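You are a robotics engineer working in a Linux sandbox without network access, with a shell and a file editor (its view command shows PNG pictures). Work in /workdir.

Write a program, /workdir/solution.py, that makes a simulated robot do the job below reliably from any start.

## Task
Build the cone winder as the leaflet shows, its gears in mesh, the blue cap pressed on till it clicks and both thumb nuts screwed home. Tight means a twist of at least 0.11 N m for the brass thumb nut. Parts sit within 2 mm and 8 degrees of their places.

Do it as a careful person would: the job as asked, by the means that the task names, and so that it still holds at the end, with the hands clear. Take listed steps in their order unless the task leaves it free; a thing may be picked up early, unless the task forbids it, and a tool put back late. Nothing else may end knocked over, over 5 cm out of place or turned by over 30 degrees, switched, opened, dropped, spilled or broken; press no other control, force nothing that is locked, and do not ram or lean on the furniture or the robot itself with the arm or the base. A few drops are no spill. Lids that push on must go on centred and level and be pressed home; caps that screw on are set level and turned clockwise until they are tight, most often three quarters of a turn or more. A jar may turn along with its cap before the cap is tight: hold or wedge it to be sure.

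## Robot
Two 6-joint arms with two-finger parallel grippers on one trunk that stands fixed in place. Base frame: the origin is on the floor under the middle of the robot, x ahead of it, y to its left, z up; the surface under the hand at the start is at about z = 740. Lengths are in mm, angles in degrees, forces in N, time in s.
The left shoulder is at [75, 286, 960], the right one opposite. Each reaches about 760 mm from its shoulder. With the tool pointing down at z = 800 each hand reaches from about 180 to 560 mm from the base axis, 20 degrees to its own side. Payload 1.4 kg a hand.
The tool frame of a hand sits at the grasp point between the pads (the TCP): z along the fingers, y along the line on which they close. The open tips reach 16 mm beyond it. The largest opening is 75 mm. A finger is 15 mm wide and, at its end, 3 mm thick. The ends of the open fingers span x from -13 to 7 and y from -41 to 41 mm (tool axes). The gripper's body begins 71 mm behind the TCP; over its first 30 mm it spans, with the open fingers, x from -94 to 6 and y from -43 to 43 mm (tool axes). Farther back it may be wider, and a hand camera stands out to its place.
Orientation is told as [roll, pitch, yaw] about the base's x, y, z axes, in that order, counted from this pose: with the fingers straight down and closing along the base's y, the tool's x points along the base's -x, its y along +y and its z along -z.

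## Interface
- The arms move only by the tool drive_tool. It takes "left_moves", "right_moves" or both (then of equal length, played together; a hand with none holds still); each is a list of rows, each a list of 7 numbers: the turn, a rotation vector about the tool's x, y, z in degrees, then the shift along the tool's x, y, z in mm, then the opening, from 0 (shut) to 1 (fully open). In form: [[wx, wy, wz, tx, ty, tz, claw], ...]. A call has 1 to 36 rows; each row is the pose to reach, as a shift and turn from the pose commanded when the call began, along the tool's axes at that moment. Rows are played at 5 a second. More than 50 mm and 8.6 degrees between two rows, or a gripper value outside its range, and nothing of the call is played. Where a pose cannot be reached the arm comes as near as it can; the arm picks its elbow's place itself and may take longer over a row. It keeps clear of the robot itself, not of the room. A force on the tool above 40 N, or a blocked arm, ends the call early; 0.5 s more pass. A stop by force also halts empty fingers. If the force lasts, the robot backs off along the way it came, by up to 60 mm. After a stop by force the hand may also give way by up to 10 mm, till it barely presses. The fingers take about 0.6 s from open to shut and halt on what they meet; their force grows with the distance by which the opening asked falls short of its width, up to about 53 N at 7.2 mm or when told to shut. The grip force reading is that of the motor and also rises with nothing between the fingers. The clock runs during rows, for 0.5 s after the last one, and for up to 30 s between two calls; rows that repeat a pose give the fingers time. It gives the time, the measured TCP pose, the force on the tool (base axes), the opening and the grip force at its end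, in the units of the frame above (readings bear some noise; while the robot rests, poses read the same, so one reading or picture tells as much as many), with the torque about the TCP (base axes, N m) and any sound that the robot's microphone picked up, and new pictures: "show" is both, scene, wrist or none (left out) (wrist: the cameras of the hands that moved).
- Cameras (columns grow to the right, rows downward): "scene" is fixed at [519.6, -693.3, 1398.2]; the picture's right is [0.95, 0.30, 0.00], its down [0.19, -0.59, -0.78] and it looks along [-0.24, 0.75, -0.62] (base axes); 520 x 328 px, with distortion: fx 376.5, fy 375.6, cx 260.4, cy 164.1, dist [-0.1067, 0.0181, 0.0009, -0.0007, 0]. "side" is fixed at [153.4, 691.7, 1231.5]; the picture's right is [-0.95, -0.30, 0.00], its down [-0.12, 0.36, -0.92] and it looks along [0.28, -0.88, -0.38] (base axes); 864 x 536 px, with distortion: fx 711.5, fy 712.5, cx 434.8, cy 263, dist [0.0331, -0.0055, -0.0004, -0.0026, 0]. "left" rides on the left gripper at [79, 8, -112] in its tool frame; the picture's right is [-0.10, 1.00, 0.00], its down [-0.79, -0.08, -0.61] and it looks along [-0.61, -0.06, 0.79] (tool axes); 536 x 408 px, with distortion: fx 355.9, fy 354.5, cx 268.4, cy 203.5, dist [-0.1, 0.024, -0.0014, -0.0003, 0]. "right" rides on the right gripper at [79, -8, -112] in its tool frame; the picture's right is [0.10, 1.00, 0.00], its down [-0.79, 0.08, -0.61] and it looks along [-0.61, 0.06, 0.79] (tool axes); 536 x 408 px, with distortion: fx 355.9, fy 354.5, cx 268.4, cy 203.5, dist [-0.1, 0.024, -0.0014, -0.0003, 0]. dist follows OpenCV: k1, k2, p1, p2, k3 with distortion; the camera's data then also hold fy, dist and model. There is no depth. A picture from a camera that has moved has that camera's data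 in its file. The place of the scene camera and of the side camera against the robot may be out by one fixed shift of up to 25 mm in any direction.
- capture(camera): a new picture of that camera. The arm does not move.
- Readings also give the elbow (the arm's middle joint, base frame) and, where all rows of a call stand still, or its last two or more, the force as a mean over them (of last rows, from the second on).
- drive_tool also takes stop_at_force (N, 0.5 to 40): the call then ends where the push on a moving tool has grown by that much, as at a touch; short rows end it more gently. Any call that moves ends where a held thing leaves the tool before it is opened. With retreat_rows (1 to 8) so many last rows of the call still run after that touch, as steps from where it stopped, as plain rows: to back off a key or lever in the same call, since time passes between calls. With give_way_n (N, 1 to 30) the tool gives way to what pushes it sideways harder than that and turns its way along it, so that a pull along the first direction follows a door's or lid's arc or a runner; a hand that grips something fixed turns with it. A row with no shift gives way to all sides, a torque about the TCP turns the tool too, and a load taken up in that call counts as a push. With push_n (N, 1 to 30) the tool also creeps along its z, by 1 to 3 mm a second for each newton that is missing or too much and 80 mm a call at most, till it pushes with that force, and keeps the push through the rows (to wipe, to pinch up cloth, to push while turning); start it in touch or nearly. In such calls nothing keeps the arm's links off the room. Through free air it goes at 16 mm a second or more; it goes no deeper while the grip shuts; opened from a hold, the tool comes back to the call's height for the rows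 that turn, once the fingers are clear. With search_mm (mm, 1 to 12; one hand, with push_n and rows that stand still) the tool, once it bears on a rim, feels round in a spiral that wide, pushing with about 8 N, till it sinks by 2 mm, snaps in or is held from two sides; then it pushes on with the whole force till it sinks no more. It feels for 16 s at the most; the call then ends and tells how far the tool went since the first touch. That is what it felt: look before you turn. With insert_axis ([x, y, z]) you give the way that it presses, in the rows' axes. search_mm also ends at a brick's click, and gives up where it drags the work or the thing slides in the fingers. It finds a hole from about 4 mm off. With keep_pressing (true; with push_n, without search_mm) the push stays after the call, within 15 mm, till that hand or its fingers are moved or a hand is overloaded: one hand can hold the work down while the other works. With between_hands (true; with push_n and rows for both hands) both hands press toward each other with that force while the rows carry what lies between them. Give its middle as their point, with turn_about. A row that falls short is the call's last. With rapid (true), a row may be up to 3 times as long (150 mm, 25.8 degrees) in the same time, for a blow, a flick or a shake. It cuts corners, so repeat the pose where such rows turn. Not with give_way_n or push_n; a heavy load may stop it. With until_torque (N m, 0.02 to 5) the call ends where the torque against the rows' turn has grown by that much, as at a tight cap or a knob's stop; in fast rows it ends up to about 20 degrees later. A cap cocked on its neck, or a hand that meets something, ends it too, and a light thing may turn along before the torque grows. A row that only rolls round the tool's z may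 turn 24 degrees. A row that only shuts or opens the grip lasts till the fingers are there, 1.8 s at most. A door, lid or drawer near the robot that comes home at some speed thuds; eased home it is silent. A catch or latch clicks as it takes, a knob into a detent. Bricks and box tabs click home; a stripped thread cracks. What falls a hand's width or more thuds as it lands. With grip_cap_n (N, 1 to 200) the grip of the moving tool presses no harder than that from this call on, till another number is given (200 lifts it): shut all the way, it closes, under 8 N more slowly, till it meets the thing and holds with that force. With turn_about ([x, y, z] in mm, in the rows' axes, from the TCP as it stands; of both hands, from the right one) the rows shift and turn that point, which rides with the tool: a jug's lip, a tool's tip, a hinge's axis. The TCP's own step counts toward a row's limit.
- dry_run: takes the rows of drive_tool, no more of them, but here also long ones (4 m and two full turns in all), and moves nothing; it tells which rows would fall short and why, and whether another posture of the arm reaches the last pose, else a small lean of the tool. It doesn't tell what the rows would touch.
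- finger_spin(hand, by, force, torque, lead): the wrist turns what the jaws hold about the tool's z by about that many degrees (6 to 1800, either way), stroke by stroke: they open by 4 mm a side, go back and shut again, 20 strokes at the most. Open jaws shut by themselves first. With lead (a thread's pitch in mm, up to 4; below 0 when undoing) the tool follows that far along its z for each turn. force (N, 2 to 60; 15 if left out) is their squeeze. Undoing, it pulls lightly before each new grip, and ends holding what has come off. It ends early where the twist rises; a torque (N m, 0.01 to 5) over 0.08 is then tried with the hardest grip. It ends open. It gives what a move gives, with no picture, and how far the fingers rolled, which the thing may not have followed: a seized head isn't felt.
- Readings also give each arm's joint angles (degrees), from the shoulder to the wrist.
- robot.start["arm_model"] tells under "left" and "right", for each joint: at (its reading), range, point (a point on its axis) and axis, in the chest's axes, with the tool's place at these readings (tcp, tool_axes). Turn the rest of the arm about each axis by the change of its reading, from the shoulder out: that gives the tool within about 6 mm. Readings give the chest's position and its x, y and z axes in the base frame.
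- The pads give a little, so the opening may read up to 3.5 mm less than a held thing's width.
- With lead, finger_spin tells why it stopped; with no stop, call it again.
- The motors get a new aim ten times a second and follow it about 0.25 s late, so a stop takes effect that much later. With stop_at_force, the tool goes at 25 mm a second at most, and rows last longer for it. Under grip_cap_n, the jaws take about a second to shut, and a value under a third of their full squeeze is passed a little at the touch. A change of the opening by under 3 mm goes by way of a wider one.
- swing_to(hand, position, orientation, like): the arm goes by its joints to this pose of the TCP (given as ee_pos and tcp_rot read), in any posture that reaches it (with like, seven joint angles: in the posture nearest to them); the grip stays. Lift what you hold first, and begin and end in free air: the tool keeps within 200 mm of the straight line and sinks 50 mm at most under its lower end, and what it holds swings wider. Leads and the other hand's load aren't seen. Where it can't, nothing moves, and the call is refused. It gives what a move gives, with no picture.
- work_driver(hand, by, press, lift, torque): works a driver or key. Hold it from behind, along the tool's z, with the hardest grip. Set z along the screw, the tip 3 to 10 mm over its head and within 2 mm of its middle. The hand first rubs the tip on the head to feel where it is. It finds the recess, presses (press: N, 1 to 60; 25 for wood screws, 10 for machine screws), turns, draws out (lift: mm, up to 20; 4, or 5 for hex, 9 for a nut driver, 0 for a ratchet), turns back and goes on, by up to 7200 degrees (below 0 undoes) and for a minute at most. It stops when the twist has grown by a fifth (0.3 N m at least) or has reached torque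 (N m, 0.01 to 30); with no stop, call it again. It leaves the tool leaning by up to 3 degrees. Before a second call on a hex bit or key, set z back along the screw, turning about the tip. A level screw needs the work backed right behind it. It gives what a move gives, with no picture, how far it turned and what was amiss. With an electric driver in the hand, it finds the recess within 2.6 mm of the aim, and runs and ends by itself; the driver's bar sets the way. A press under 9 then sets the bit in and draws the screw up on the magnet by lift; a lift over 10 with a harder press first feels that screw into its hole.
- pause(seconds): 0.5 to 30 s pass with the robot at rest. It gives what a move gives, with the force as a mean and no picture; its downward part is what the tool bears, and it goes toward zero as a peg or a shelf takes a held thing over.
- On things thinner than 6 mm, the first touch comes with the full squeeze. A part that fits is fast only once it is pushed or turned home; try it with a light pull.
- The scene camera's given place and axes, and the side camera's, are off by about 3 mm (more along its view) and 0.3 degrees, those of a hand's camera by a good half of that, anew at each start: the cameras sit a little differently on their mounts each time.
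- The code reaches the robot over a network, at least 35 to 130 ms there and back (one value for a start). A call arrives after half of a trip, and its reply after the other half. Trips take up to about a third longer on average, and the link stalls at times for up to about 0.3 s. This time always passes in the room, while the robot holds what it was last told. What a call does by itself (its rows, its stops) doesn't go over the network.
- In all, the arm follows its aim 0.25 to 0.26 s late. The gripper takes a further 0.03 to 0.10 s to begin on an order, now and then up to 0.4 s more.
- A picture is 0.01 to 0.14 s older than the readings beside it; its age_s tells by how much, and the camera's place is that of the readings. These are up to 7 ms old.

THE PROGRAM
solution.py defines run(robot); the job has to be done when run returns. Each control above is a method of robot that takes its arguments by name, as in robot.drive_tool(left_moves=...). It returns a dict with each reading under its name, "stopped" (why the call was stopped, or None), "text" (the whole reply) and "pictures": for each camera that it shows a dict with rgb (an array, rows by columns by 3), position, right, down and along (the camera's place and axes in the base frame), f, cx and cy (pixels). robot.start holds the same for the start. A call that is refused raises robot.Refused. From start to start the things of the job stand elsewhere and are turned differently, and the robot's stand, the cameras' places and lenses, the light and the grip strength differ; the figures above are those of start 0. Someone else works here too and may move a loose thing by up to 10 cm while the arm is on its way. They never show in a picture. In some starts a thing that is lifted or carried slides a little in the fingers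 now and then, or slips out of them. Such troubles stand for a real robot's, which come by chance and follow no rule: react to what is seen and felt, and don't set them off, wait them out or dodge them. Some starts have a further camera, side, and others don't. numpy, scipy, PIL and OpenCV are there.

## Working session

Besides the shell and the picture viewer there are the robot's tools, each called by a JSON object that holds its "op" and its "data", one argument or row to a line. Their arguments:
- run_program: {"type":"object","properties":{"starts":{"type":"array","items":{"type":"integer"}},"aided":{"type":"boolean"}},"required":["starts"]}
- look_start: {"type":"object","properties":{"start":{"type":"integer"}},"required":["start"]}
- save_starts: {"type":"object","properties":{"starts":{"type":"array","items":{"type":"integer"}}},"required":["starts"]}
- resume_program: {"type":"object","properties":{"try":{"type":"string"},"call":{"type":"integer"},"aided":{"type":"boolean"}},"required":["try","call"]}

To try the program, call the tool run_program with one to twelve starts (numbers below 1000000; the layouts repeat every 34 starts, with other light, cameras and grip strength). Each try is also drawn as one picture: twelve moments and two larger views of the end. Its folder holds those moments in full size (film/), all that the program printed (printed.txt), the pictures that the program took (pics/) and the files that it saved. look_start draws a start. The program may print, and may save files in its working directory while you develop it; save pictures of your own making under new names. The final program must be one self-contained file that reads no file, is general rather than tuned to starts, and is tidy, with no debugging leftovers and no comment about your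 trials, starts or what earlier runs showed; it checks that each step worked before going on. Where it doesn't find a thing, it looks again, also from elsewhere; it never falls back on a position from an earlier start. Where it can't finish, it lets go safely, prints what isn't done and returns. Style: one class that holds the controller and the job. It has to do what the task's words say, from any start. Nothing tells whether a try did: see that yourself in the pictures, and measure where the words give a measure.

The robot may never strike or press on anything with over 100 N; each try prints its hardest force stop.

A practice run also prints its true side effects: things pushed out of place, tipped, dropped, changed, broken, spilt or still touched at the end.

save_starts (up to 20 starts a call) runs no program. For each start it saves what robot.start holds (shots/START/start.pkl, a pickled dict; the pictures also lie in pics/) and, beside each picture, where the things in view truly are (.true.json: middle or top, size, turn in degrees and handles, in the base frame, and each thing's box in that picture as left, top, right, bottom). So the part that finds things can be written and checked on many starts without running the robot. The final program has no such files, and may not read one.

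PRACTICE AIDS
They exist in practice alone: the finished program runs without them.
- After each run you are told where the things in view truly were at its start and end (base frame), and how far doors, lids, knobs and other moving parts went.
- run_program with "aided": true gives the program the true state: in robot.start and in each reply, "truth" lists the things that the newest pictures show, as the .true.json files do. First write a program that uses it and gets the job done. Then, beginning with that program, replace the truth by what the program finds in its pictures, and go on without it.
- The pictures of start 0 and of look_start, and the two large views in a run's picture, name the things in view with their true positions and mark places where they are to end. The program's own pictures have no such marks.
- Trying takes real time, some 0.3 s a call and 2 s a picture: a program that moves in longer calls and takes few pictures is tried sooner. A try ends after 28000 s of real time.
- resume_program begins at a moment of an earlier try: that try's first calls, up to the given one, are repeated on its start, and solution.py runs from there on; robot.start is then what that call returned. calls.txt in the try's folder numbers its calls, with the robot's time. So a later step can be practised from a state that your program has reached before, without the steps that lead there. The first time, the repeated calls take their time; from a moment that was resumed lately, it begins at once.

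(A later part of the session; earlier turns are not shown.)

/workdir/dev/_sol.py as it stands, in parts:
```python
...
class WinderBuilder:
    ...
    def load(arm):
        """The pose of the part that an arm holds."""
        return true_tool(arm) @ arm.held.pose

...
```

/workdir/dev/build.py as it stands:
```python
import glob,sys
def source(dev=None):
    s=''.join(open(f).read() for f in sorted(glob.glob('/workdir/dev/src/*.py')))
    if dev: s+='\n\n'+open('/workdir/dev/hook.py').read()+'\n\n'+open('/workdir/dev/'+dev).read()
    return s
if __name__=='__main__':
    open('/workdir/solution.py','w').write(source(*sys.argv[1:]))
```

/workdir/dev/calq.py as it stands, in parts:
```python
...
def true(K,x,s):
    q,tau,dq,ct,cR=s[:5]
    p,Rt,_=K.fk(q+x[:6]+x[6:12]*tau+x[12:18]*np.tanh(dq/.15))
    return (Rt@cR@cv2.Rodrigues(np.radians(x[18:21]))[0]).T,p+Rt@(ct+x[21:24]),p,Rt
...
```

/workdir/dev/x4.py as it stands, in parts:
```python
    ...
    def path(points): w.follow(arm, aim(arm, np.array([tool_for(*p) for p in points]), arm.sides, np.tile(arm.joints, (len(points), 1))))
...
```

```bash
cd /workdir/dev; sed -n 1,330p src/e_job.py
```

```text
# ---------------------------------------------------------------- the job

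TILTS = np.arange(0, 46, 5.0)
HEADINGS = np.arange(-126, 127, 6.0)


class Trouble(Exception):
    """A step didn't work out."""


class WinderBuilder:
    def __init__(self, robot):
        self.robot = robot
        self.arms = [make_arm(robot.start, side) for side in ("right", "left")]
        self.base = None
        self.parts = [Record(kind=kind, pose=None, seated=False) for kind in KINDS]
        self.reply = robot.start

    # ------------------------------------------------------------ moving

    def take_readings(self, reply):
        self.reply = reply
        for arm in self.arms:
            arm.joints = solve(arm, read_pose(reply, arm.side), np.array(reply[arm.side + "_joint angles"])[JOINTS])
            arm.gap = reply[arm.side + "_finger_gap"]

    def play(self, arm, commands, opening=None, **options):
        """Command the tool through poses, one a row. Returns why the robot stopped early, or None."""
        arm.opening = arm.opening if opening is None else opening
        path = []
        for command in commands:
            path += between(path[-1] if path else arm.command, command)
        for first in range(0, len(path), 36):
            some, back = path[first:first + 36], inverse(arm.command)
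            rows = [[*turn_of(step[:3, :3]).tolist(), *step[:3, 3].tolist(), float(arm.opening / WIDEST)]
                    for step in (back @ pose for pose in some)]
            self.take_readings(self.robot.drive_tool(**{arm.side + "_moves": rows}, **options))
            arm.command = some[-1]
            if self.reply["stopped"]:
                arm.command, arm.sag = read_pose(self.reply, arm.side), np.zeros(6)
            if arm.held and arm.gap < arm.held.part.kind.grip.width - 6:
                raise Trouble(f"the {arm.held.part.kind.name} slipped out of the fingers")
            if self.reply["stopped"]:
                return self.reply["stopped"]
        return None

    def follow(self, arm, path, opening=None, touching=False, **options):
        """Move through joint readings, one a row, leading each joint by its friction and its sag."""
        leads, last = [], arm.joints
        for joints in path:
            arm.sides = np.clip(arm.sides + (joints - last) / 0.2, -1, 1)
            leads.append(joints + FRICTION * arm.sides + arm.sag)
            last = joints
        stopped = self.play(arm, forward(arm, np.array(leads))[0], opening, **options)
        if not (touching or stopped):
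            arm.sag = arm.sag + np.clip(last - arm.joints, -1, 1) / 2
        return stopped

    def trace(self, arm, poses, **options):
        """Move the tool through poses, one a row."""
        return self.follow(arm, aim(arm, np.array(poses), arm.sides, np.tile(arm.joints, (len(poses), 1))), **options)

    def glide(self, arm, pose, step=10.0, **options):
        """Move the tool along a straight line, easing into its end."""
        start = true_tool(arm)
        poses = [start, *between(start, pose, step)]
        return self.trace(arm, [*poses[1:-1], nudge(pose, offset(pose, poses[-2]) / 3), pose], **options)

    def settle(self, arm, pose, tolerance=1.2):
        """Come to a pose in free air, and try again while the arm comes to rest beside it."""
        for _ in range(3):
            if self.glide(arm, pose):
                raise Trouble(f"the {arm.side} hand was held up")
            if np.linalg.norm(offset(true_tool(arm), pose)[:3] * [1, 1, 0.4]) < tolerance:
                break

    def grasp(self, arm, opening, force=200):
        """Move the fingers only."""
        self.play(arm, [arm.command], opening, grip_cap_n=force)

    def travel(self, arm, goal, opening=None):
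        """Go to a pose over everything that stands in the way, and no higher."""
        for other in self.arms:
            if other is not arm and not other.parked:
                self.park(other)
        self.cross(arm, goal, opening)
        arm.parked = False

    def park(self, arm):
        self.cross(arm, hand_pose((290, 400 * arm.outward, 960), 10 * arm.outward, 0), None)
        arm.parked = True

    def cross(self, arm, goal, opening):
        gap = arm.gap if arm.held or opening is None else max(arm.gap, opening)
        start = true_tool(arm)
        if np.abs(offset(start, goal)).max() < 1 and opening is None:
            return
        wanted = 12 if arm.calibrated else 40
        options = []
        for level in np.arange(min(start[2, 3], goal[2, 3]), max(start[2, 3], goal[2, 3], 1000) + 1, 15):
            ends = [self.reachable_over(arm, pose, level) for pose in (start, goal)]
            first, last = aim(arm, np.array(ends))
            count = int(max(np.abs(last - first).max() / 7, np.linalg.norm(offset(*ends)[:3]) / 35)) + 1
            across = np.linspace(first, last, count + 1)
            room = self.clearance(true_tool(arm, np.linspace(first, last, 3 * count + 1)), gap, arm.held).min()
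            options.append((min(room, wanted), -level, ends, across))
            if room >= wanted:
                break
        _, _, ends, across = max(options, key=lambda option: option[:2])
        path = [*aim(arm, np.array(between(start, ends[0], 25))), *across[1:]]
        path += [*aim(arm, np.array(between(ends[1], goal, 20)))] if ends[1] is not goal else []
        if self.follow(arm, path, opening):
            raise Trouble(f"the {arm.side} arm was held up on its way")

    @staticmethod
    def reachable_over(arm, pose, level):
        """The pose raised toward a level as far as the arm reaches."""
        lifts = np.linspace(level - pose[2, 3], 0, 9)
        if lifts[0] < 1:
            return pose
        poses = np.array([raised(pose, lift) for lift in lifts])
        return next(iter(poses[strain(arm, poses) < 100]), pose)

    # ------------------------------------------------------------ room for the hand

    def standing(self, but=None):
        """The shapes and poses of all known things that rest on the table or on the base."""
        held = [arm.held.part for arm in self.arms if arm.held]
        things = [(part.kind.model, part.pose) for part in self.parts
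                  if part.pose is not None and all(part is not other for other in (but, *held))]
        return things + ([(BASE.model, self.base)] if self.base is not None else [])

    def clearance(self, tools, gap, held=None, but=None):
        """The least distance of the hand, and of what it holds, from all things, for an array of tool poses."""
        fingers, body = hand_points(gap)
        load = [carry(held.pose, solid.corners) for solid in held.part.kind.model.solids
                if solid.corners is not None] if held else []
        local = np.vstack([body, fingers, *load]).astype(np.float32)
        points = local @ np.swapaxes(tools[:, :3, :3], 1, 2).astype(np.float32) + tools[:, None, :3, 3].astype(np.float32)
        least = np.minimum(points[:, :len(body), 2].min(1) - TABLE - 30, distance_over(SLAB, points).min(1))
        lowest, highest = points.min((0, 1)), points.max((0, 1))
        for model, pose in self.standing(but):
            if np.all((pose[:2, 3] > lowest[:2] - 130) & (pose[:2, 3] < highest[:2] + 130)):
                flat = inverse(upright(pose[:3, 3], yaw_of(pose)))
                least = np.minimum(least, distance_over(model, carry(flat, points)).min(1))
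        return least

    def awkwardness(self, arm, part, pose, lift, spare):
        """A cost for each tilt and heading with which an arm may hold a part at a pose and rise from there."""
        kind = part.kind
        tools = np.array([grip_pose(kind, pose, yaw, tilt) for tilt in TILTS for yaw in HEADINGS])
        cost = np.maximum(strain(arm, tools), strain(arm, frame((0, 0, lift)) @ tools) / 2)
        able = cost < 100
        if able.any():
            room = self.clearance(tools[able], kind.grip.width + spare, but=part)
            body = carry(inverse(pose), np.swapaxes(tools[able, :3] @ np.c_[hand_points(0)[1], np.ones(len(hand_points(0)[1]))].T, 1, 2))
            room = np.minimum(room, distance_over(kind.model, body).min(1))
            cost[able] += np.interp(room, (-3, 0, 2, 5, 12), (200, 30, 8, 2.5, 0))
        return cost.reshape(len(TILTS), len(HEADINGS))

    def plan(self, part, seat):
        """The cheapest way to take a part and set it on a seat with one grip."""
        kind, plans = part.kind, []
        for arm in self.arms:
            taking = self.awkwardness(arm, part, part.pose, kind.height - kind.grip.floor + 25, 12)
            release = raised(seat.pose, seat.drop)
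            setting = self.awkwardness(arm, part, release, TABLE + seat.top + 14 - release[2, 3], 5)
            twist = yaw_of(seat.pose) - yaw_of(part.pose)
            twists = np.arange(-240, 241, 6.0) if not seat.period else twist + seat.period * np.arange(
                -(400 // seat.period), 400 // seat.period + 1)
            firsts = HEADINGS if kind.grip.yaws is None else wrap(yaw_of(part.pose) + np.array(kind.grip.yaws))
            lasts = firsts[:, None] + twists
            for tilt, take, put in zip(TILTS, taking, setting):
                cost = (np.interp(firsts, HEADINGS, take, 200, 200)[:, None] + np.interp(lasts, HEADINGS, put, 200, 200)
                        + (np.abs(firsts[:, None]) + np.abs(lasts)) / 100 + (tilt / 30) ** 2)
                row, column = np.unravel_index(np.argmin(cost), cost.shape)
                plans.append(Record(cost=cost[row, column], arm=arm, tilt=tilt, first=firsts[row],
                                    last=lasts[row, column]))
        return min(plans, key=lambda plan: plan.cost)

    # ------------------------------------------------------------ seeing

    def calibrate_camera(self, arm, picture):
        """Find where the camera sits on the hand, from the outline of the open fingers."""
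        view, outline = make_view(picture, arm.given_mount), finger_outline(arm.gap)
        best = max((fit(view, outline, np.eye(4), spread_of(1.7, 1.7, 1.7, 0.17, 0.17, 0.17), (5, 3, 2), start=frame(step))
                    for step in box_corners(*[(-2.5, 0, 2.5)] * 3)), key=lambda result: result.support)
        arm.mount = inverse(best.pose) @ arm.given_mount
        return best.support > 0.6

    def blockers(self, but=None):
        return [planes for model, pose in self.standing(but) if model is not BASE.model or but is not BASE
                for planes in placed(model.hulls, pose)]

    def aim_view(self, view):
        """Set a view's camera where the arm's present calibration puts it."""
        view.tool = true_tool(view.arm, view.joints, view.sides)
        self.shift_view(view, view.tool)

    @staticmethod
    def shift_view(view, tool):
        view.tool, view.eye, view.blockers = tool, tool @ view.arm.mount, placed(hand_hulls(view.gap), tool)

    def look(self, arm, touching=False):
        """Take a picture. Where it shows the base, that corrects the camera's pose and, in free air, the arm's errors."""
        picture = self.robot.capture(camera=arm.side)["pictures"][arm.side]
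        arm.joints = solve(arm, camera_pose(picture) @ inverse(arm.given_mount), arm.joints)
        view = make_view(picture, None)
        view.arm, view.joints, view.sides, view.gap, view.on_base = arm, arm.joints, arm.sides, arm.gap, False
        kept = np.exp(-np.abs(arm.joints - arm.last_look).max() / 30)
        fade = np.r_[np.ones(27), np.full(6, kept)]
        arm.errors, arm.last_look = arm.errors * fade, arm.joints
        arm.spread = arm.spread * np.outer(fade, fade) + spread_of(*np.zeros(27), *LOCAL_SPREAD) * (1 - kept ** 2)
        self.aim_view(view)
        start = None
        if not arm.calibrated:
            found = search_base(view)
            if found is None or found.support < 0.55 or found.count < 50:
                return view
            if self.base is None:
                self.base = self.level_base(view, found.pose)
            start = found.pose
        self.sight_base(view, start, touching)
        return view

    @staticmethod
    def level_base(view, seen):
        """Where the base stands, given that it lies level on the table and that the camera errs mostly at the wrist."""
        wrist = carry(view.tool, [-44, 0, -200])
        return upright([*(wrist + seen[:3, :3].T @ (seen[:3, 3] - wrist))[:2], TABLE])

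    def sight_base(self, view, start, touching):
        arm = view.arm
        trials = arm.errors + np.vstack([np.zeros(33), np.eye(33) * 0.01])
        tools = true_tool(arm, view.joints, view.sides, trials)
        slope = offset(self.base, tools[0] @ inverse(tools[1:]) @ self.base).T / 0.01
        loose = spread_of(3, 3, 3, 0.6, 0.6, 0.6) if touching else spread_of(0.2, 0.2, 0.2, 0.04, 0.04, 0.04)
        spread = slope @ arm.spread @ slope.T + loose
        blockers = self.blockers(BASE)
        if arm.held:
            blockers += placed(arm.held.part.kind.model.hulls, view.tool @ arm.held.pose)
        reaches = (3, 2) if start is not None else (8, 5, 3, 2)
        result = fit(view, BASE.model, self.base, spread, reaches, blockers, start)
        if result.support < 0.55 and result.share > 0.15 and start is None:
            steps = [np.r_[step, 0, 0, 0] for step in box_corners((-4, 0, 4), (-4, 0, 4), [0])]
            result = max((fit(view, BASE.model, self.base, 4 * spread, (6, 4, 2.5, 2), blockers, nudge(self.base, step))
                          for step in steps), key=lambda result: result.count)
        view.base_fit = result
        if result.support < 0.5 or result.count < 15:
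            return
        if not touching:
            gain = arm.spread @ slope.T @ np.linalg.inv(spread)
            arm.errors = arm.errors + gain @ offset(self.base, result.pose)
            arm.spread = arm.spread - gain @ (spread - result.spread) @ gain.T
            arm.calibrated = True
        view.on_base = True
        self.shift_view(view, self.base @ inverse(result.pose) @ view.tool)

    def viewpoint(self, arm, point, height, tilt=0.0):
        """A pose, as near to the given tilt as the arm reaches, whose camera has a point in the clear part of its picture."""
        bearing = np.degrees(np.arctan2(*(np.asarray(point[:2]) - arm.points[0, :2])[::-1]))
        poses = []
        for lean in np.arange(tilt, 41, 5):
            pose = hand_pose((0, 0, 0), np.clip(bearing, -35, 35), lean)
            eye, ray = (pose @ arm.mount)[:3, 3], pose[:3, :3] @ turn([0, -24, 0])[:, 2]
            poses.append(frame(point - ray * height / -ray[2] - eye) @ pose)
        return poses[int(np.argmin(strain(arm, np.array(poses)) + 0.3 * np.arange(len(poses))))]

    def vantage(self, arm, tool, point, gap):
        """The pose nearest to the given one, but farther back or higher, whose camera has a point well in its picture."""
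        back = turn([0, 0, heading_of(tool)])[:, 0] * -1
        steps = np.array([back * far + (0, 0, up) for far in range(0, 150, 10) for up in (0, 20, 40, 60)])
        poses = np.array([frame(step) @ tool for step in steps])
        seen = inverse(poses @ arm.mount) @ [*point, 1]
        aside = np.degrees(np.arctan2(-seen[:, 1], seen[:, 2]))
        cost = (np.linalg.norm(steps, axis=1) + 30 * np.maximum(aside - 22, 0) + 10 * strain(arm, poses)
                + 100 * np.maximum(7 - self.clearance(poses, gap, arm.held), 0))
        return poses[np.argmin(cost)]

    def survey(self, parts):
        """Look over the table with both hands till the parts have been seen from two places."""
        spots = [(0, 480, -90, 0), (1, 480, 0, 0), (1, 340, 110, -10), (0, 350, -210, -10), (0, 500, -250, 0),
                 (0, 320, -40, -10), (1, 520, 140, 0), (1, 330, -20, -10), (0, 560, -100, 0), (1, 560, 20, 0)]
        views, sightings = [], []
        for part in parts:
            part.pose = None
        for index, x, y, tilt in spots:
            arm = self.arms[index]
            self.travel(arm, self.viewpoint(arm, np.array([x, y, TABLE]), 320, tilt), 0)
            views.append(self.look(arm))
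            while views and all(arm.calibrated for arm in self.arms):
                view = views.pop()
                if not view.on_base:
                    self.aim_view(view)
                for kind in {part.kind.name: part.kind for part in parts if part.pose is None}.values():
                    sightings += [(kind, found) for found in search_part(view, kind, *middle_and_half(BENCH), self.blockers(), 4)]
                self.identify(parts, sightings, 0.85)
            if all(part.pose is not None for part in parts):
                return
        if not all(arm.calibrated for arm in self.arms):
            raise Trouble("the base wasn't found")
        self.identify(parts, sightings, 0.45)

    def identify(self, parts, sightings, needed):
        """Give each part the free place that its sightings speak for most, if their scores add up to enough."""
        for part in parts:
            if part.pose is not None:
                continue
            found = [result for kind, result in sightings
                     if kind is part.kind and result.score > 0.3 and self.is_free(result.pose[:3, 3])]
            groups = [[other for other in found if np.linalg.norm(offset(one.pose, other.pose)[:2]) < 10] for one in found]
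            best = max(groups, key=lambda group: sum(result.score - 0.1 for result in group), default=[])
            if sum(result.score for result in best) > needed:
                pose = max(best, key=lambda result: result.score).pose
                part.pose = upright([*pose[:2, 3], TABLE], yaw_of(pose))

    def is_free(self, place):
        return all(distance_over(model, carry(inverse(pose), [[*place[:2], TABLE - 50]]))[0] > 4
                   for model, pose in self.standing())

    def locate(self, view, part, reach):
        """Find a loose part near its last place. Returns the fit, or None."""
        blockers = self.blockers(part)
        found = search_part(view, part.kind, part.pose[:2, 3], (reach, reach), blockers)
        if not found or found[0].score < 0.3:
            return None
        pose = upright([*found[0].pose[:2, 3], TABLE], yaw_of(found[0].pose))
        spread = spread_of(4, 4, 1.2, 0.3, 0.3, 4)
        starts = [pose @ upright(yaw=yaw) for yaw in (range(0, 180, 12) if part.kind is LARGE_GEAR else [0])]
        return max((fit(view, part.kind.model, start, spread, (5, 3, 2), blockers) for start in starts),
```

```bash
cd /workdir/dev; sed -n 330,640p src/e_job.py; cat cal3.py t3.py; cat x13.py
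```

```text
        return max((fit(view, part.kind.model, start, spread, (5, 3, 2), blockers) for start in starts),
                   key=lambda result: result.support)

    def see_held(self, view):
        """Measure how the held part sits in the fingers, between which it may slide and swing."""
        held = view.arm.held
        prior = view.tool @ held.pose
        about = np.kron(np.eye(2), turn([0, 0, heading_of(view.tool)]))
        about[:3, 3:] = np.radians(np.cross(about[3:, 3:].T, prior[:3, 3] - carry(view.tool, PAD))).T
        spread = about @ spread_of(0.8, 0.5, 0.8, 0.6, 2, 2) @ about.T
        result = fit(view, held.part.kind.model, prior, spread, (6, 4, 2.5, 2), self.blockers())
        self.note("held", view.arm.gap, result.support, result.count, offset(prior, result.pose), offset(np.eye(4), result.pose), self.true_of(held.part.kind))
        if result.support > 0.3:
            held.pose = inverse(view.tool) @ result.pose
        return result

    def see_seated(self, arm, part, seat, yaws=(0,)):
        """Look whether a part sits on its seat, and note how it is turned there."""
        self.travel(arm, self.vantage(arm, true_tool(arm), seat[:3, 3], arm.gap))
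        view, model = self.look(arm), part.kind.model
        blockers = self.blockers(part)
        spread = spread_of(0.7, 0.7, 1.5, 0.4, 0.4, 3)
        fits = [fit(view, model, raised(seat, lift) @ upright(yaw=yaw), spread, (4, 2.5, 2), blockers)
                for yaw in yaws for lift in (0, 5, 10)]
        best = max(fits, key=lambda result: result.support)
        self.note("seated", part.kind.name, best.support, best.count, offset(seat, best.pose), self.true_of(part.kind))
        part.pose = upright(seat[:3, 3], yaw_of(best.pose))
        return best.support > 0.35 and best.pose[2, 3] < seat[2, 3] + 2.5

    # ------------------------------------------------------------ taking a part

    def reach_for(self, part, seat):
        """Bring an open hand over a loose part, in a way that suits its seat. Returns the plan."""
        kind = part.kind
        for _ in range(5):
            if part.pose is None:
                self.survey([part])
            if part.pose is None:
                raise Trouble(f"the {kind.name} wasn't found")
            plan = self.plan(part, seat)
            self.note("plan", kind.name, plan.arm.side, plan.tilt, plan.first, plan.last, plan.cost)
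            over = raised(grip_pose(kind, part.pose, plan.first, plan.tilt), kind.height - kind.grip.floor + 25)
            opening = min(kind.grip.width + 14, WIDEST)
            self.travel(plan.arm, self.vantage(plan.arm, over, part.pose[:3, 3], opening), opening)
            before, found = part.pose, self.locate(self.look(plan.arm), part, 25)
            part.pose = found and found.pose
            if found:
                twist = wrap(yaw_of(found.pose) - yaw_of(before), seat.period) if seat.period else 0.0
                self.note("located", found.support, offset(before, found.pose), self.true_of(kind))
                if abs(twist) < 11 and np.linalg.norm(offset(before, found.pose)[:2]) < 8:
                    plan.first += twist if kind.grip.yaws else 0.0
                    return plan
        raise Trouble(f"the {kind.name} didn't stay in its place")

    def pick(self, part, seat):
        """Take a loose part and lift it a little. Returns the plan."""
        plan, kind = self.reach_for(part, seat), part.kind
        arm, target = plan.arm, grip_pose(kind, part.pose, plan.first, plan.tilt)
        self.travel(arm, raised(target, kind.height - kind.grip.floor + 8))
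        self.glide(arm, raised(target, 2), step=8)
        self.settle(arm, target, 1.5)
        view = self.look(arm)
        found = fit(view, kind.model, part.pose, spread_of(2, 2, 0.7, 0.2, 0.2, 2), (6, 4, 2.5, 2), self.blockers(part))
        part.pose = found.pose
        self.note("at grip", found.support, offset(view.tool, grip_pose(kind, part.pose, plan.first, plan.tilt)))
        self.grasp(arm, 0)
        held = inverse(view.tool) @ part.pose
        arm.held = Record(part=part, pose=frame((0, -carry(held, [*kind.grip.at, kind.grip.floor + 6])[1], 0)) @ held)
        self.glide(arm, raised(true_tool(arm), 20), step=8)
        self.see_held(self.look(arm))
        return plan

    # ------------------------------------------------------------ setting a part

    @staticmethod
    def load(arm):
        """The pose of the part that an arm holds."""
        return true_tool(arm) @ arm.held.pose

    @staticmethod
    def tool_at(arm, pose, height=None):
        """The tool's pose that holds its part at a pose, or over it at a height above the table."""
        return raised(pose, 0 if height is None else TABLE + height - pose[2, 3]) @ inverse(arm.held.pose)

    def bring(self, plan, seat):
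        """Carry the held part over its seat. Returns the pose there that suits the hand best."""
        arm, goal = plan.arm, seat.pose
        twist = wrap(plan.last - heading_of(self.tool_at(arm, goal)))
        goal = goal @ upright(yaw=twist - wrap(twist, seat.period) if seat.period else twist)
        over = self.tool_at(arm, goal, seat.top + 14)
        vantage = self.vantage(arm, over, [goal[0, 3] + 25, goal[1, 3], TABLE + PLATE], arm.gap)
        if np.linalg.norm(offset(over, vantage)[:3]) > 35:
            self.travel(arm, vantage)
            self.see_held(self.look(arm))
        self.travel(arm, over)
        self.see_held(self.look(arm))
        return goal

    def lower(self, arm, goal, height, step=6.0, **options):
        """Move the held part along the upright through a pose to a height. Returns the height that it reached."""
        start = self.load(arm)[2, 3] - TABLE
        levels = np.linspace(start, height, int(abs(height - start) / step) + 2)
        self.trace(arm, [self.tool_at(arm, goal, level) for level in (*levels[1:-1], (levels[-2] + 2 * height) / 3, height)],
                   touching=True, **options)
        self.note("  lowered to", height, offset(raised(goal, TABLE + height - goal[2, 3]), self.load(arm)), self.reply[arm.side + "_force"], arm.gap)
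        return self.load(arm)[2, 3] - TABLE

    def push(self, arm, goal, height, step=6.0):
        """Lower the held part to a height, and aim deeper while friction holds it up. Returns the height that it reached."""
        for deeper in (1, 7, 14):
            reached = self.lower(arm, goal, height - deeper, step)
            if reached < height + 1.5:
                break
        return reached

    def find_hole(self, arm, goal, top, catch=2.2, depth=7.0):
        """Lower the held part past a tip. After each miss, aim where the hole is then most likely."""
        spots = table_grid((0, 0), (6, 6), 0.5)[:, :2]
        near = np.square(spots[:, None] - spots).sum(2)
        odds = (1 + np.square(spots).sum(1) / 8) ** -2.5
        for attempt in range(12):
            spot = spots[np.argmax(np.exp(-near / (2 * (catch ** 2 / 2 + 1))) @ odds)]
            aimed = frame((*spot, 0)) @ goal
            self.settle(arm, self.tool_at(arm, aimed, top + 4), 1.5)
            self.note("  over", spot, offset(raised(goal, TABLE + top - goal[2, 3]), self.load(arm)))
            if any(self.lower(arm, aimed, top - reach, 3) < top - depth / 2 for reach in (7, 14)):
                return
            odds *= 1 - 0.9 * np.exp(-np.square(np.square(spots - offset(goal, self.load(arm))[:2]).sum(1) / catch ** 2))
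            self.lower(arm, aimed, top + 8)
            if attempt % 2:
                self.see_held(self.look(arm))
        raise Trouble(f"the {arm.held.part.kind.name} didn't find its place")

    def let_go(self, arm, pose):
        """Open the fingers round a part that is to rest at a pose, and rise clear of it."""
        part = arm.held.part
        self.grasp(arm, part.kind.grip.width + 9)
        arm.held, part.pose = None, pose
        self.glide(arm, raised(true_tool(arm), part.kind.height - part.kind.grip.floor + 12))

    def seat(self, at, height, top, yaw=0.0, period=0, drop=0.0):
        """A place on the base. top is the height that a part must clear, drop how far over the place it may be let go."""
        return Record(pose=self.base @ upright((*at, height), yaw), period=period, top=top, drop=drop)

    def part(self, kind):
        return next(part for part in self.parts if part.kind is kind)

    # ------------------------------------------------------------ the steps of the leaflet

    def slide_on(self, kind, height, drop):
        """Set a tall part on the spindle."""
        part, seat = self.part(kind), self.seat(SPINDLE.at, height, SPINDLE.top, drop=drop)
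        plan = self.pick(part, seat)
        arm, goal = plan.arm, self.bring(plan, seat)
        self.find_hole(arm, goal, seat.top)
        self.slide_down(arm, goal, seat)
        self.let_go(arm, goal)
        self.see_seated(arm, part, goal, (-10, 0, 10) if kind.period else (0,))

    def slide_down(self, arm, goal, seat):
        """Lower a part along its shaft as far as the palm allows, in a grip so light that it can right itself."""
        heights = goal[2, 3] - TABLE + np.arange(0, seat.drop + 1, 2.0)
        body = hand_points(0)[1]
        room = [distance_over(BASE.model, carry(inverse(self.base) @ self.tool_at(arm, goal, height), body)).min()
                for height in heights]
        self.grasp(arm, 0, 10)
        self.lower(arm, goal, next(iter(heights[np.array(room) > 6]), heights[-1]), 8)

    def set_meshing_gear(self, kind, shaft, partner, period):
        """Set a gear on its shaft, with its teeth between those of a gear that is there."""
        part, other = self.part(kind), self.part(partner)
        count, other_count = kind.model.solids[0].count, partner.model.solids[0].count
        seat = self.seat(shaft.at, GEAR_SEAT, shaft.top, period=period)
        toward = np.degrees(np.arctan2(*(other.pose - seat.pose)[1::-1, 3]))
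        plan = self.pick(part, seat)
        arm, goal = plan.arm, self.bring(plan, seat)
        meshing = toward - (180 - (toward + 180 - yaw_of(other.pose)) * other_count) / count
        twist = wrap(meshing - yaw_of(goal), 360 / count)
        self.find_hole(arm, goal @ upright(yaw=twist), seat.top)
        self.grasp(arm, 0, 20)
        for share in (0, 1 / 3, -1 / 3, 1 / 6, -1 / 6, 1 / 2, 0, 1 / 4, -1 / 4):
            aimed = goal @ upright(yaw=twist + share * 360 / count)
            self.lower(arm, aimed, GEAR_SEAT + 13)
            if self.push(arm, aimed, GEAR_SEAT + 2, 3) < GEAR_SEAT + 5:
                break
        else:
            raise Trouble(f"the {kind.name} didn't mesh")
        goal = goal if kind is LARGE_GEAR else aimed
        self.lower(arm, goal, GEAR_SEAT - 1)
        self.let_go(arm, goal)
        self.see_seated(arm, part, goal)

    def set_on_square(self, kind, gear, shaft, yaw):
        """Set a part with a square hole on a gear's square, turned as near to a yaw as the square allows."""
        part, under = self.part(kind), self.part(gear)
        seat = self.seat(shaft.at, SQUARE_SEAT, shaft.top, yaw + wrap(yaw_of(under.pose) - yaw, 90), kind.period)
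        plan = self.pick(part, seat)
        arm, goal = plan.arm, self.bring(plan, seat)
        self.settle(arm, self.tool_at(arm, goal, seat.top + 5), 2.0)
        self.lower(arm, goal, GEAR_SEAT + gear.height + 6)
        self.see_held(self.look(arm))
        self.find_hole(arm, goal, GEAR_SEAT + gear.height, 1.5)
        self.push(arm, goal, SQUARE_SEAT)
        self.let_go(arm, goal)
        self.see_seated(arm, part, goal)

    def press_cap(self):
        """Push the cap down its shaft, harder and harder till it clicks."""
        part, seat = self.part(CAP), self.seat(MIDDLE_SHAFT.at, GEAR_SEAT + 19.8, MIDDLE_SHAFT.top)
        plan = self.pick(part, seat)
        arm, goal = plan.arm, self.bring(plan, seat)
        self.find_hole(arm, goal, seat.top, depth=5)
        for depth in (12, 20, 28, 36, 46):
            self.lower(arm, goal, goal[2, 3] - TABLE - depth)
            if "snap" in self.reply["text"]:
                break
        self.lower(arm, goal, goal[2, 3] - TABLE)
        self.let_go(arm, goal)
        self.see_seated(arm, part, goal)

    def set_nut(self, shaft):
        """Set a nut on the plain tip of a shaft and screw it home."""
        seat = self.seat(shaft.at, shaft.top - 3.6, shaft.top)
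        part = min((part for part in self.parts if part.kind is NUT and not part.seated),
                   key=lambda part: np.inf if part.pose is None else self.plan(part, seat).cost)
        plan = self.pick(part, seat)
        arm, goal = plan.arm, self.bring(plan, seat)
        self.find_hole(arm, goal, seat.top, depth=3.6)
        self.lower(arm, goal, shaft.top - 4)
        self.let_go(arm, goal)
        self.see_seated(arm, part, goal)
        self.screw_home(part, TABLE + shaft.top - 10.8)
        part.seated = True

    def turning_room(self, part):
        """The arm and tilt with which a hand turns farthest round a nut, and the headings between which it does."""
        options = []
        for arm in self.arms:
            costs = np.maximum(self.awkwardness(arm, part, part.pose, 20, 10),
                               self.awkwardness(arm, part, raised(part.pose, -7), 0, 10))
            for tilt, cost in zip(TILTS, costs):
                options += [(min(HEADINGS[last] - HEADINGS[first], 138) / 10 - cost[first:last + 1].max() - tilt / 20,
                             arm, tilt, HEADINGS[last], HEADINGS[first])
                            for first in range(len(HEADINGS)) for last in range(first + 6, min(first + 24, len(HEADINGS)))]
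        return max(options, key=lambda option: option[0])[1:]

    def swing(self, arm, part, tilt, heading, sink=0.0, **options):
        """Turn the hand round an upright part to a heading. Returns why the robot stopped early, or None."""
        start = heading_of(true_tool(arm))
        shares = np.linspace(0, 1, int(abs(heading - start) / 7.7) + 2)[1:]
        return self.trace(arm, [grip_pose(part.kind, raised(part.pose, -sink * share), start + (heading - start) * share, tilt)
                                for share in shares], **options)

    def screw_home(self, part, home):
        """Turn a nut stroke by stroke, and watch it sink, till it has twice stood firm at its home height."""
        arm, tilt, first, last = self.turning_room(part)
        self.note("turning", arm.side, tilt, first, last)
        opening, firm, heights = NUT.grip.width + 10, 0, []
        self.travel(arm, raised(grip_pose(NUT, part.pose, first, tilt), 25), opening)
        self.settle(arm, grip_pose(NUT, part.pose, first, tilt), 2.0)
        while firm < 2:
            found = fit(self.look(arm), NUT.model, part.pose, spread_of(0.5, 0.5, 1.5, 0.3, 0.3, 1), (4, 3, 2), self.blockers(part))
            part.pose = raised(part.pose, found.pose[2, 3] - part.pose[2, 3])
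            heights.append(part.pose[2, 3] - home)
            self.note("  nut", found.support, offset(raised(part.pose, -heights[-1]), found.pose)[:3], [t for t in self.true_of(NUT) if t[0][2] > 770])
            if len(heights) > 8 and heights[-9] - heights[-1] < 0.6:
                raise Trouble("a thumb nut doesn't go down its thread")
            near = heights[-1] < 2
            self.grasp(arm, 0, 30 if near else 18)
            stopped = self.swing(arm, part, tilt, last, PITCH * (first - last) / 360 + 3 * (heights[-1] > 6.5), touching=True,
                                 **({"until_torque": 0.22} if near else {}))
            firm = firm + 1 if stopped and "torque" in stopped else 0
            self.grasp(arm, opening)
            if firm < 2:
                self.swing(arm, part, tilt, first)
        self.glide(arm, raised(true_tool(arm), 25))

    def set_guide(self):
        part, seat = self.part(GUIDE), self.seat(TAB.at, PLATE, TAB.top, 90, GUIDE.period)
        plan = self.pick(part, seat)
        arm, goal = plan.arm, self.bring(plan, seat)
        self.find_hole(arm, goal, seat.top, 1.5)
        self.push(arm, goal, PLATE - 3)
        self.lower(arm, goal, PLATE)
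        self.let_go(arm, goal)
        self.see_seated(arm, part, goal)

    def note(self, *things):
        pass

    def begin(self):
        for arm in self.arms:
            self.calibrate_camera(arm, self.robot.start["pictures"][arm.side])
        self.survey(self.parts)

    def steps(self):
        return {"small gear": lambda: self.slide_on(SMALL_GEAR, GEAR_SEAT, 36),
                "brass gear": lambda: self.set_meshing_gear(BRASS_GEAR, MIDDLE_SHAFT, SMALL_GEAR, 20),
                "large gear": lambda: self.set_meshing_gear(LARGE_GEAR, LEFT_SHAFT, BRASS_GEAR, 90),
                "crank": lambda: self.set_on_square(CRANK, LARGE_GEAR, LEFT_SHAFT, -90),
                "blue cap": self.press_cap,
                "cone plate": lambda: self.set_on_square(CONE_PLATE, SMALL_GEAR, SPINDLE, 0),
                "cone": lambda: self.slide_on(CONE, CONE_SEAT, 0),
                "nut over the crank": lambda: self.set_nut(LEFT_SHAFT),
                "nut over the cone": lambda: self.set_nut(SPINDLE),
                "yarn guide": self.set_guide}


def run(robot):
    WinderBuilder(robot).build()
"""Shape calibration against logged views with truth."""
from lib import *
import glob,sys
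ORIGIN={s:(465,-27) for s in range(34)}
ORIGIN.update({2:(565,-127),**{s:(565,-27) for s in (4,10,24,25)},**{s:(515,-27) for s in (12,15,29)},**{s:(515,-77) for s in (19,23,30)},**{s:(465,-77) for s in (11,16,26)}})
NAME={v.name:k for k,v in KINDS.items()}
def views(runs):
    for d in runs:
        s=int(d.split('start')[1])%34
        L=pickle.load(open('/workdir/runs/%s/log.pkl'%d,'rb'))[1]
        for r in pickle.load(open('/workdir/runs/%s/views.pkl'%d,'rb')):
            if not r['on_base']: continue
            if 'call' in r: r['smooth']=make_view(L[r['call']][2]['pictures'][r['side']],None).smooth
            v=Record(smooth=r['smooth'].astype(np.float32),lens=r['lens'],eye=r['eye'],blockers=r['blockers'],tones=None,ridges=None,r=r,run=d)
            v.shift=np.r_[r['base'][:2,3]-ORIGIN[s],0]
            yield v
def cases(V,kind):
    out=[]
    for v in V:
        r=v.r
        known=[p for n,p in r['parts'] if n==kind.name and p is not None]
        if r['held'] and r['held'][0]==kind.name: known=[r['held'][1]]+known
        for t in r['truth']:
            if t['name']!=NAME[kind.name]: continue
            c=np.array(t['centre'],float)+v.shift
            pose=upright(c,t['yaw']+(10 if kind is BRASS_GEAR else 0))
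            mid={'crank':(-24.3,0,26.3)}.get(kind.name,(0,0,(t['size'][2]-.5)/2))
            near=[p for p in known if np.linalg.norm(carry(p,mid)-c)<8]
            if t['tilt']>0 and near: pose=frame(c,near[0][:3,:3])
            elif t['tilt']>0: continue
            pose=pose@frame(-np.array(mid))
            if t['tilt']==0: pose[2,3]=t['foot_top_z'][0]
            if np.linalg.norm(pose[:3,3]-v.eye[:3,3])>260: continue
            others=[h for n,p in r['parts'] if p is not None and n!=kind.name and not (r['held'] and r['held'][0]==n) for h in placed(KINDS[NAME[n]].model.hulls,p)]+placed(BASE.model.hulls,r['base'])
            if r['held'] and r['held'][0]!=kind.name: others+=placed(KINDS[NAME[r['held'][0]]].model.hulls,r['held'][1])
            if sight(v,kind.model,pose,others).share>.35: out.append([v,pose,pose.copy(),others,t['tilt']])
    return out
def calibrate(C,mk,g,show=12):
    keys=list(g); n=len(keys); g0=dict(g); g=dict(g)
    for rng in (5,4,4,3,3,2,2,2):
        H=np.zeros((n+6*len(C),)*2); b=np.zeros(len(H)); H[:n,:n]=np.eye(n)*.5; b[:n]=[.5*(g0[k]-g[k]) for k in keys]
        for i,(v,pose,po,others,tilt) in enumerate(C):
            s=sight(v,mk(g),po,others); sh,me=find_edges(v,s,rng); J=[]
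            for k in keys:
                gg=dict(g); gg[k]+=1e-4; s2=sight(v,mk(gg),po,others)
                J.append(((s2.pixels-s.pixels)*s.normals).sum(1)/1e-4 if len(s2.pixels)==len(s.pixels) else 0*sh)
            for k in range(6): J.append(((project(v,carry(nudge(po,np.eye(6)[k]*.01),s.local))-s.pixels)*s.normals).sum(1)/.01)
            J=np.clip(np.array(J).T,-10,10); w=me*s.weight/(1+(sh/(rng/3))**2)**2; ix=np.r_[:n,n+6*i:n+6*i+6]
            H[np.ix_(ix,ix)]+=J.T@(J*w[:,None]); b[ix]+=J.T@(w*sh)
            W=1/np.array([.7,.7,.5,.2+tilt/2,.2+tilt/2,1.5])**2; H[ix[n:],ix[n:]]+=W; b[ix[n:]]+=W*offset(po,pose)
        x=np.linalg.solve(H,b)
        for k,dd in zip(keys,x): g[k]+=dd
        for i in range(len(C)): C[i][2]=nudge(C[i][2],x[n+6*i:][:6])
    print({k:round(float(v),2) for k,v in g.items()})
    report(C,mk(g),show); return g
def report(C,model,show=12):
    ims=[]
    for v,pose,po,others,tilt in C:
        f=fit(v,model,po,spread_of(3,3,3,.3+tilt/2,.3+tilt/2,2),(3,2,2),others)
        print('  ',v.run,v.r['n'],v.r['side'][0],'d%.0f'%np.linalg.norm(pose[:3,3]-v.eye[:3,3]),offset(pose,po)[:3],'free',offset(pose,f.pose),'%.2f'%f.support)
        im=canvas(v,4); px=dots(im,v,model,po,4,others); c=(px.min(0)+px.max(0))/2*4; sz=int(max(np.ptp(px,axis=0).max()*4+60,300))
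        ims.append(np.ascontiguousarray(cv2.resize(cv2.getRectSubPix(im,(sz,sz),tuple(map(float,c))),(400,400),interpolation=cv2.INTER_AREA)[::-1,::-1]))
    k=max(1,-(-len(ims)//show)); save('a.png',tile(ims[::k],4))
from cal3 import *
V=list(views(['011_start0','012_start0','013_start0','011_start10','019_start0','021_start0']))
for kind in KINDS.values():
    C=cases(V,kind); R={}
    for v,pose,po,others,tilt in C:
        if tilt>0: continue
        f=max((fit(v,kind.model,pose,spread_of(.3,.3,3,.2,.2,2),(4,3,2,2),others,start=raised(pose,z)) for z in (-2,0,2)),key=lambda f:f.support)
        if f.support>.45: R.setdefault((v.run[3:],'table' if pose[2,3]<741 else 'up'),[]).append(offset(pose,f.pose)[:3])
    print(kind.name, '; '.join('%s %s n%d %s'%(*k,len(r),np.median(r,0).round(1)) for k,r in R.items()))
def seek(self, arm, goal, top, catch, depth, sweep):
    spots = table_grid((0, 0), (6, 6), 0.5)[:, :2]
    near = np.exp(-np.square(spots[:, None] - spots).sum(2) / (catch ** 2 + 2))
    odds = (1 + np.square(spots).sum(1) / 8) ** -2.5
    tool = true_tool(arm)
    out = turn([0, 0, heading_of(tool)])[:2, 0]
    slide = out * max(0, -tilt_of(tool) - 15) / 4
    trail = []
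    for attempt in range(14):
        spot = spots[np.argmax(near @ odds)]
        drag = out * max(0, sweep - slide @ out)
        first = spot - 0.4 * slide - 0.35 * drag
        aimed = frame((*first, 0)) @ goal
        self.settle(arm, self.tool_at(arm, aimed, top + 4), 1.5)
        self.trace(arm, [self.tool_at(arm, aimed, top + h) for h in (1, -1.5, -2.5)], touching=True)
        p0 = offset(goal, self.load(arm)); z0 = self.load(arm)[2, 3] - TABLE - top
        self.trace(arm, [self.tool_at(arm, frame((*(drag * k), 0)) @ aimed, top - h) for k, h in ((0, 5), (.2, 7), (.4, 7.5), (.6, 8), (.8, 8), (1, 8))], touching=True)
        p1 = offset(goal, self.load(arm)); z1 = self.load(arm)[2, 3] - TABLE - top
        trail.append('(%.1f,%.1f,%.1f>%.1f,%.1f,%.1f)' % (*p0[:2], z0, *p1[:2], z1))
        if z1 < -depth / 2:
            return attempt + 1, trail
        slide = (p1 - p0)[:2] * (1 if not sweep else 0) + slide * (1 if sweep else 0)
        way = np.linspace(p0[:2], p1[:2], 8)
        odds *= 1 - 0.85 * np.exp(-np.square(np.square(spots[:, None] - way).sum(2).min(1) / catch ** 2))
        self.lower(arm, aimed, top + 8)
    return 99, trail

def trials(w, arm, goal, top, catch, depth, n=7):
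    rng = np.random.default_rng(1); note = w.note; held = arm.held.pose
    for k in range(n):
        bias = rng.normal(size=2) * (1.5, 0.8); bias = turn([0, 0, heading_of(true_tool(arm))]) @ np.r_[bias, 0]
        for sweep in (0, 7):
            w.note = lambda *a: None
            w.settle(arm, w.tool_at(arm, goal, top + 14), 3); w.settle(arm, w.tool_at(arm, goal, top + 9), 3); w.see_held(w.look(arm)); w.note = note
            w.note = lambda *a: None
            count, trail = seek(w, arm, frame(bias) @ goal, top, catch, depth, sweep); w.note = note
            w.note('TRIAL', k, 'sweep', sweep, 'hole at', -bias[:2], 'tries', count, ' '.join(trail[-3:]))
            w.note = lambda *a: None
            w.lower(arm, goal, top + 10); w.note = note
RESUME = ('013_start0', 'cap')
def experiment(w):
    part, under = w.part(CONE_PLATE), w.part(SMALL_GEAR)
    w.see_seated(w.arms[0], under, under.pose)
    seat = w.seat(SPINDLE.at, SQUARE_SEAT, SPINDLE.top, wrap(yaw_of(under.pose), 90), 90)
    plan = w.pick(part, seat); arm, goal = plan.arm, w.bring(plan, seat)
    w.settle(arm, w.tool_at(arm, goal, seat.top + 5), 2.0); w.lower(arm, goal, 66)
    trials(w, arm, goal, GEAR_SEAT + 42.8, 1.5, 7)
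```

View /workdir/start0/pics/000_side.png

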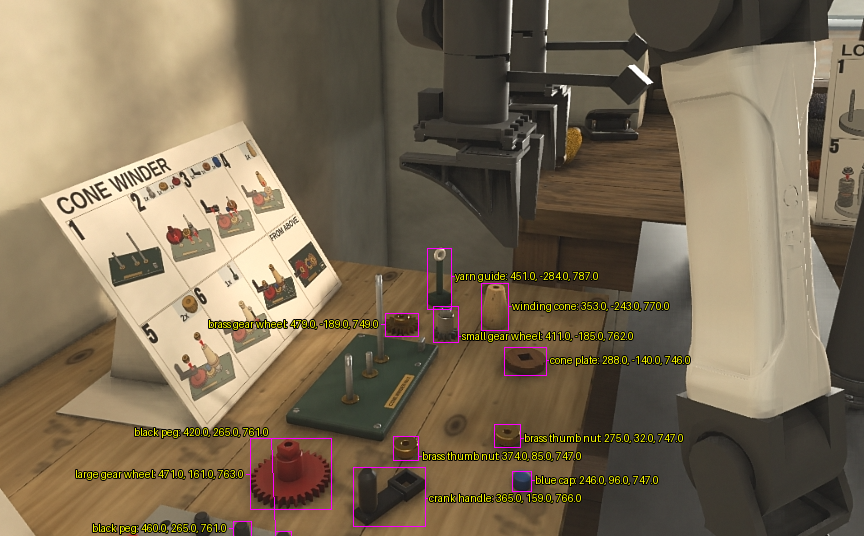

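```bash
cd /workdir; ls . runs start0 start0/pics; cat dev/lib.py; python -c "
import json;t=json.load(open('/workdir/start0/pics/000_scene.true.json')) if __import__('os').path.exists('/workdir/start0/pics/000_scene.true.json') else json.load(open(__import__('glob').glob('/workdir/shots/0/pics/*scene.true.json')[0]))
for x in (t if isinstance(t,list) else t['things']): print({k:v for k,v in x.items() if k!='box'})"
```

```text
.:
dev
pics
runs
shots
solution.py
start0
view

runs:
003_start0
004_start0
005_start0
006_start0
007_start0
008_start0
009_start0
010_start0
011_start0
011_start10
012_start0
013_start0
014_start0
015_start0
016_start0
017_start0
018_start0
019_start0
020_start0
021_start0

start0:
pics

start0/pics:
000_left.json
000_left.png
000_right.json
000_right.png
000_scene.json
000_scene.png
000_side.json
000_side.png
import build,numpy as np
open('/workdir/dev/_sol.py','w').write(build.source())
from _sol import *
from common import load,truth,save,tile,camR,pickle
from base import rpy
np.set_printoptions(precision=2,suppress=True,linewidth=170)
KINDS={'small gear wheel':SMALL_GEAR,'brass gear wheel':BRASS_GEAR,'large gear wheel':LARGE_GEAR,'crank handle':CRANK,'cone plate':CONE_PLATE,'blue cap':CAP,'winding cone':CONE,'brass thumb nut':NUT,'yarn guide':GUIDE}
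def truepose(t):
    p=upright(np.r_[t['centre'][:2],t['foot_top_z'][0]],t['yaw']+(10 if t['name'][:7]=='brass g' else 0))
    return p@frame((24,0,0)) if t['name']=='crank handle' else p
def canvas(view,z=2):
    im=cv2.resize(view.smooth,None,fx=z,fy=z,interpolation=cv2.INTER_CUBIC); return np.clip(255*(np.maximum(im,0)/255.)**.75,0,255).astype(np.uint8)
def dots(im,view,model,pose,z=2,blockers=(),col=(0,255,255)):
    px=sight(view,model,pose,blockers).pixels
    for u in px: cv2.circle(im,tuple(np.int32(np.round((u+.5)*z-.5))),1 if z>2 else 0,col,-1)
    return px
def startview(d,h):
    p=d['pictures'][h]; tool=frame(d[h+'_ee_pos'],rpy(d[h+'_tcp_rot']))
    return make_view(p,frame(p['position'],camR(p).T),placed(hand_hulls(75),tool))
{'name': 'large gear wheel', 'centre': [471.0, 161.0, 763.0], 'size': [80.0, 79.0, 46.0], 'yaw': -103.0, 'tilt': 0, 'foot_top_z': [740.0, 785.0]}
{'name': 'brass gear wheel', 'centre': [479.0, -189.0, 749.0], 'size': [49.0, 50.0, 19.0], 'yaw': -75.0, 'tilt': 0, 'foot_top_z': [740.0, 759.0]}
{'name': 'small gear wheel', 'centre': [411.0, -185.0, 762.0], 'size': [34.0, 34.0, 44.0], 'yaw': -79.0, 'tilt': 0, 'foot_top_z': [740.0, 783.0]}
{'name': 'crank handle', 'centre': [365.0, 159.0, 766.0], 'size': [76.0, 27.0, 53.0], 'yaw': -115.0, 'tilt': 0, 'foot_top_z': [740.0, 793.0]}
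{'name': 'cone plate', 'centre': [288.0, -140.0, 746.0], 'size': [53.0, 53.0, 12.0], 'yaw': -59.0, 'tilt': 0, 'foot_top_z': [740.0, 752.0]}
{'name': 'winding cone', 'centre': [353.0, -243.0, 770.0], 'size': [40.0, 40.0, 60.0], 'yaw': -81.0, 'tilt': 0, 'foot_top_z': [740.0, 800.0]}
{'name': 'yarn guide', 'centre': [451.0, -284.0, 787.0], 'size': [30.0, 22.0, 94.0], 'yaw': -124.0, 'tilt': 0, 'foot_top_z': [740.0, 833.0]}
{'name': 'brass thumb nut', 'centre': [374.0, 85.0, 747.0], 'size': [27.0, 27.0, 15.0], 'yaw': -90.0, 'tilt': 0, 'foot_top_z': [740.0, 755.0]}
{'name': 'brass thumb nut', 'centre': [275.0, 32.0, 747.0], 'size': [27.0, 27.0, 15.0], 'yaw': -57.0, 'tilt': 0, 'foot_top_z': [740.0, 755.0]}
{'name': 'blue cap', 'centre': [246.0, 96.0, 747.0], 'size': [18.0, 18.0, 14.0], 'yaw': -71.0, 'tilt': 0, 'foot_top_z': [740.0, 753.0]}
{'name': 'black peg', 'centre': [380.0, 265.0, 761.0], 'size': [13.0, 13.0, 33.0], 'yaw': -90.0, 'tilt': 0, 'foot_top_z': [745.0, 778.0]}
{'name': 'black peg', 'centre': [420.0, 265.0, 761.0], 'size': [13.0, 13.0, 33.0], 'yaw': -90.0, 'tilt': 0, 'foot_top_z': [745.0, 778.0]}
{'name': 'black peg', 'centre': [380.0, 305.0, 761.0], 'size': [13.0, 13.0, 33.0], 'yaw': -90.0, 'tilt': 0, 'foot_top_z': [745.0, 778.0]}
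{'name': 'black peg', 'centre': [460.0, 265.0, 761.0], 'size': [13.0, 13.0, 33.0], 'yaw': -90.0, 'tilt': 0, 'foot_top_z': [745.0, 778.0]}
{'name': 'black peg', 'centre': [420.0, 305.0, 761.0], 'size': [13.0, 13.0, 33.0], 'yaw': -90.0, 'tilt': 0, 'foot_top_z': [745.0, 778.0]}
{'name': 'black peg', 'centre': [380.0, 345.0, 761.0], 'size': [13.0, 13.0, 33.0], 'yaw': -90.0, 'tilt': 0, 'foot_top_z': [745.0, 778.0]}
```

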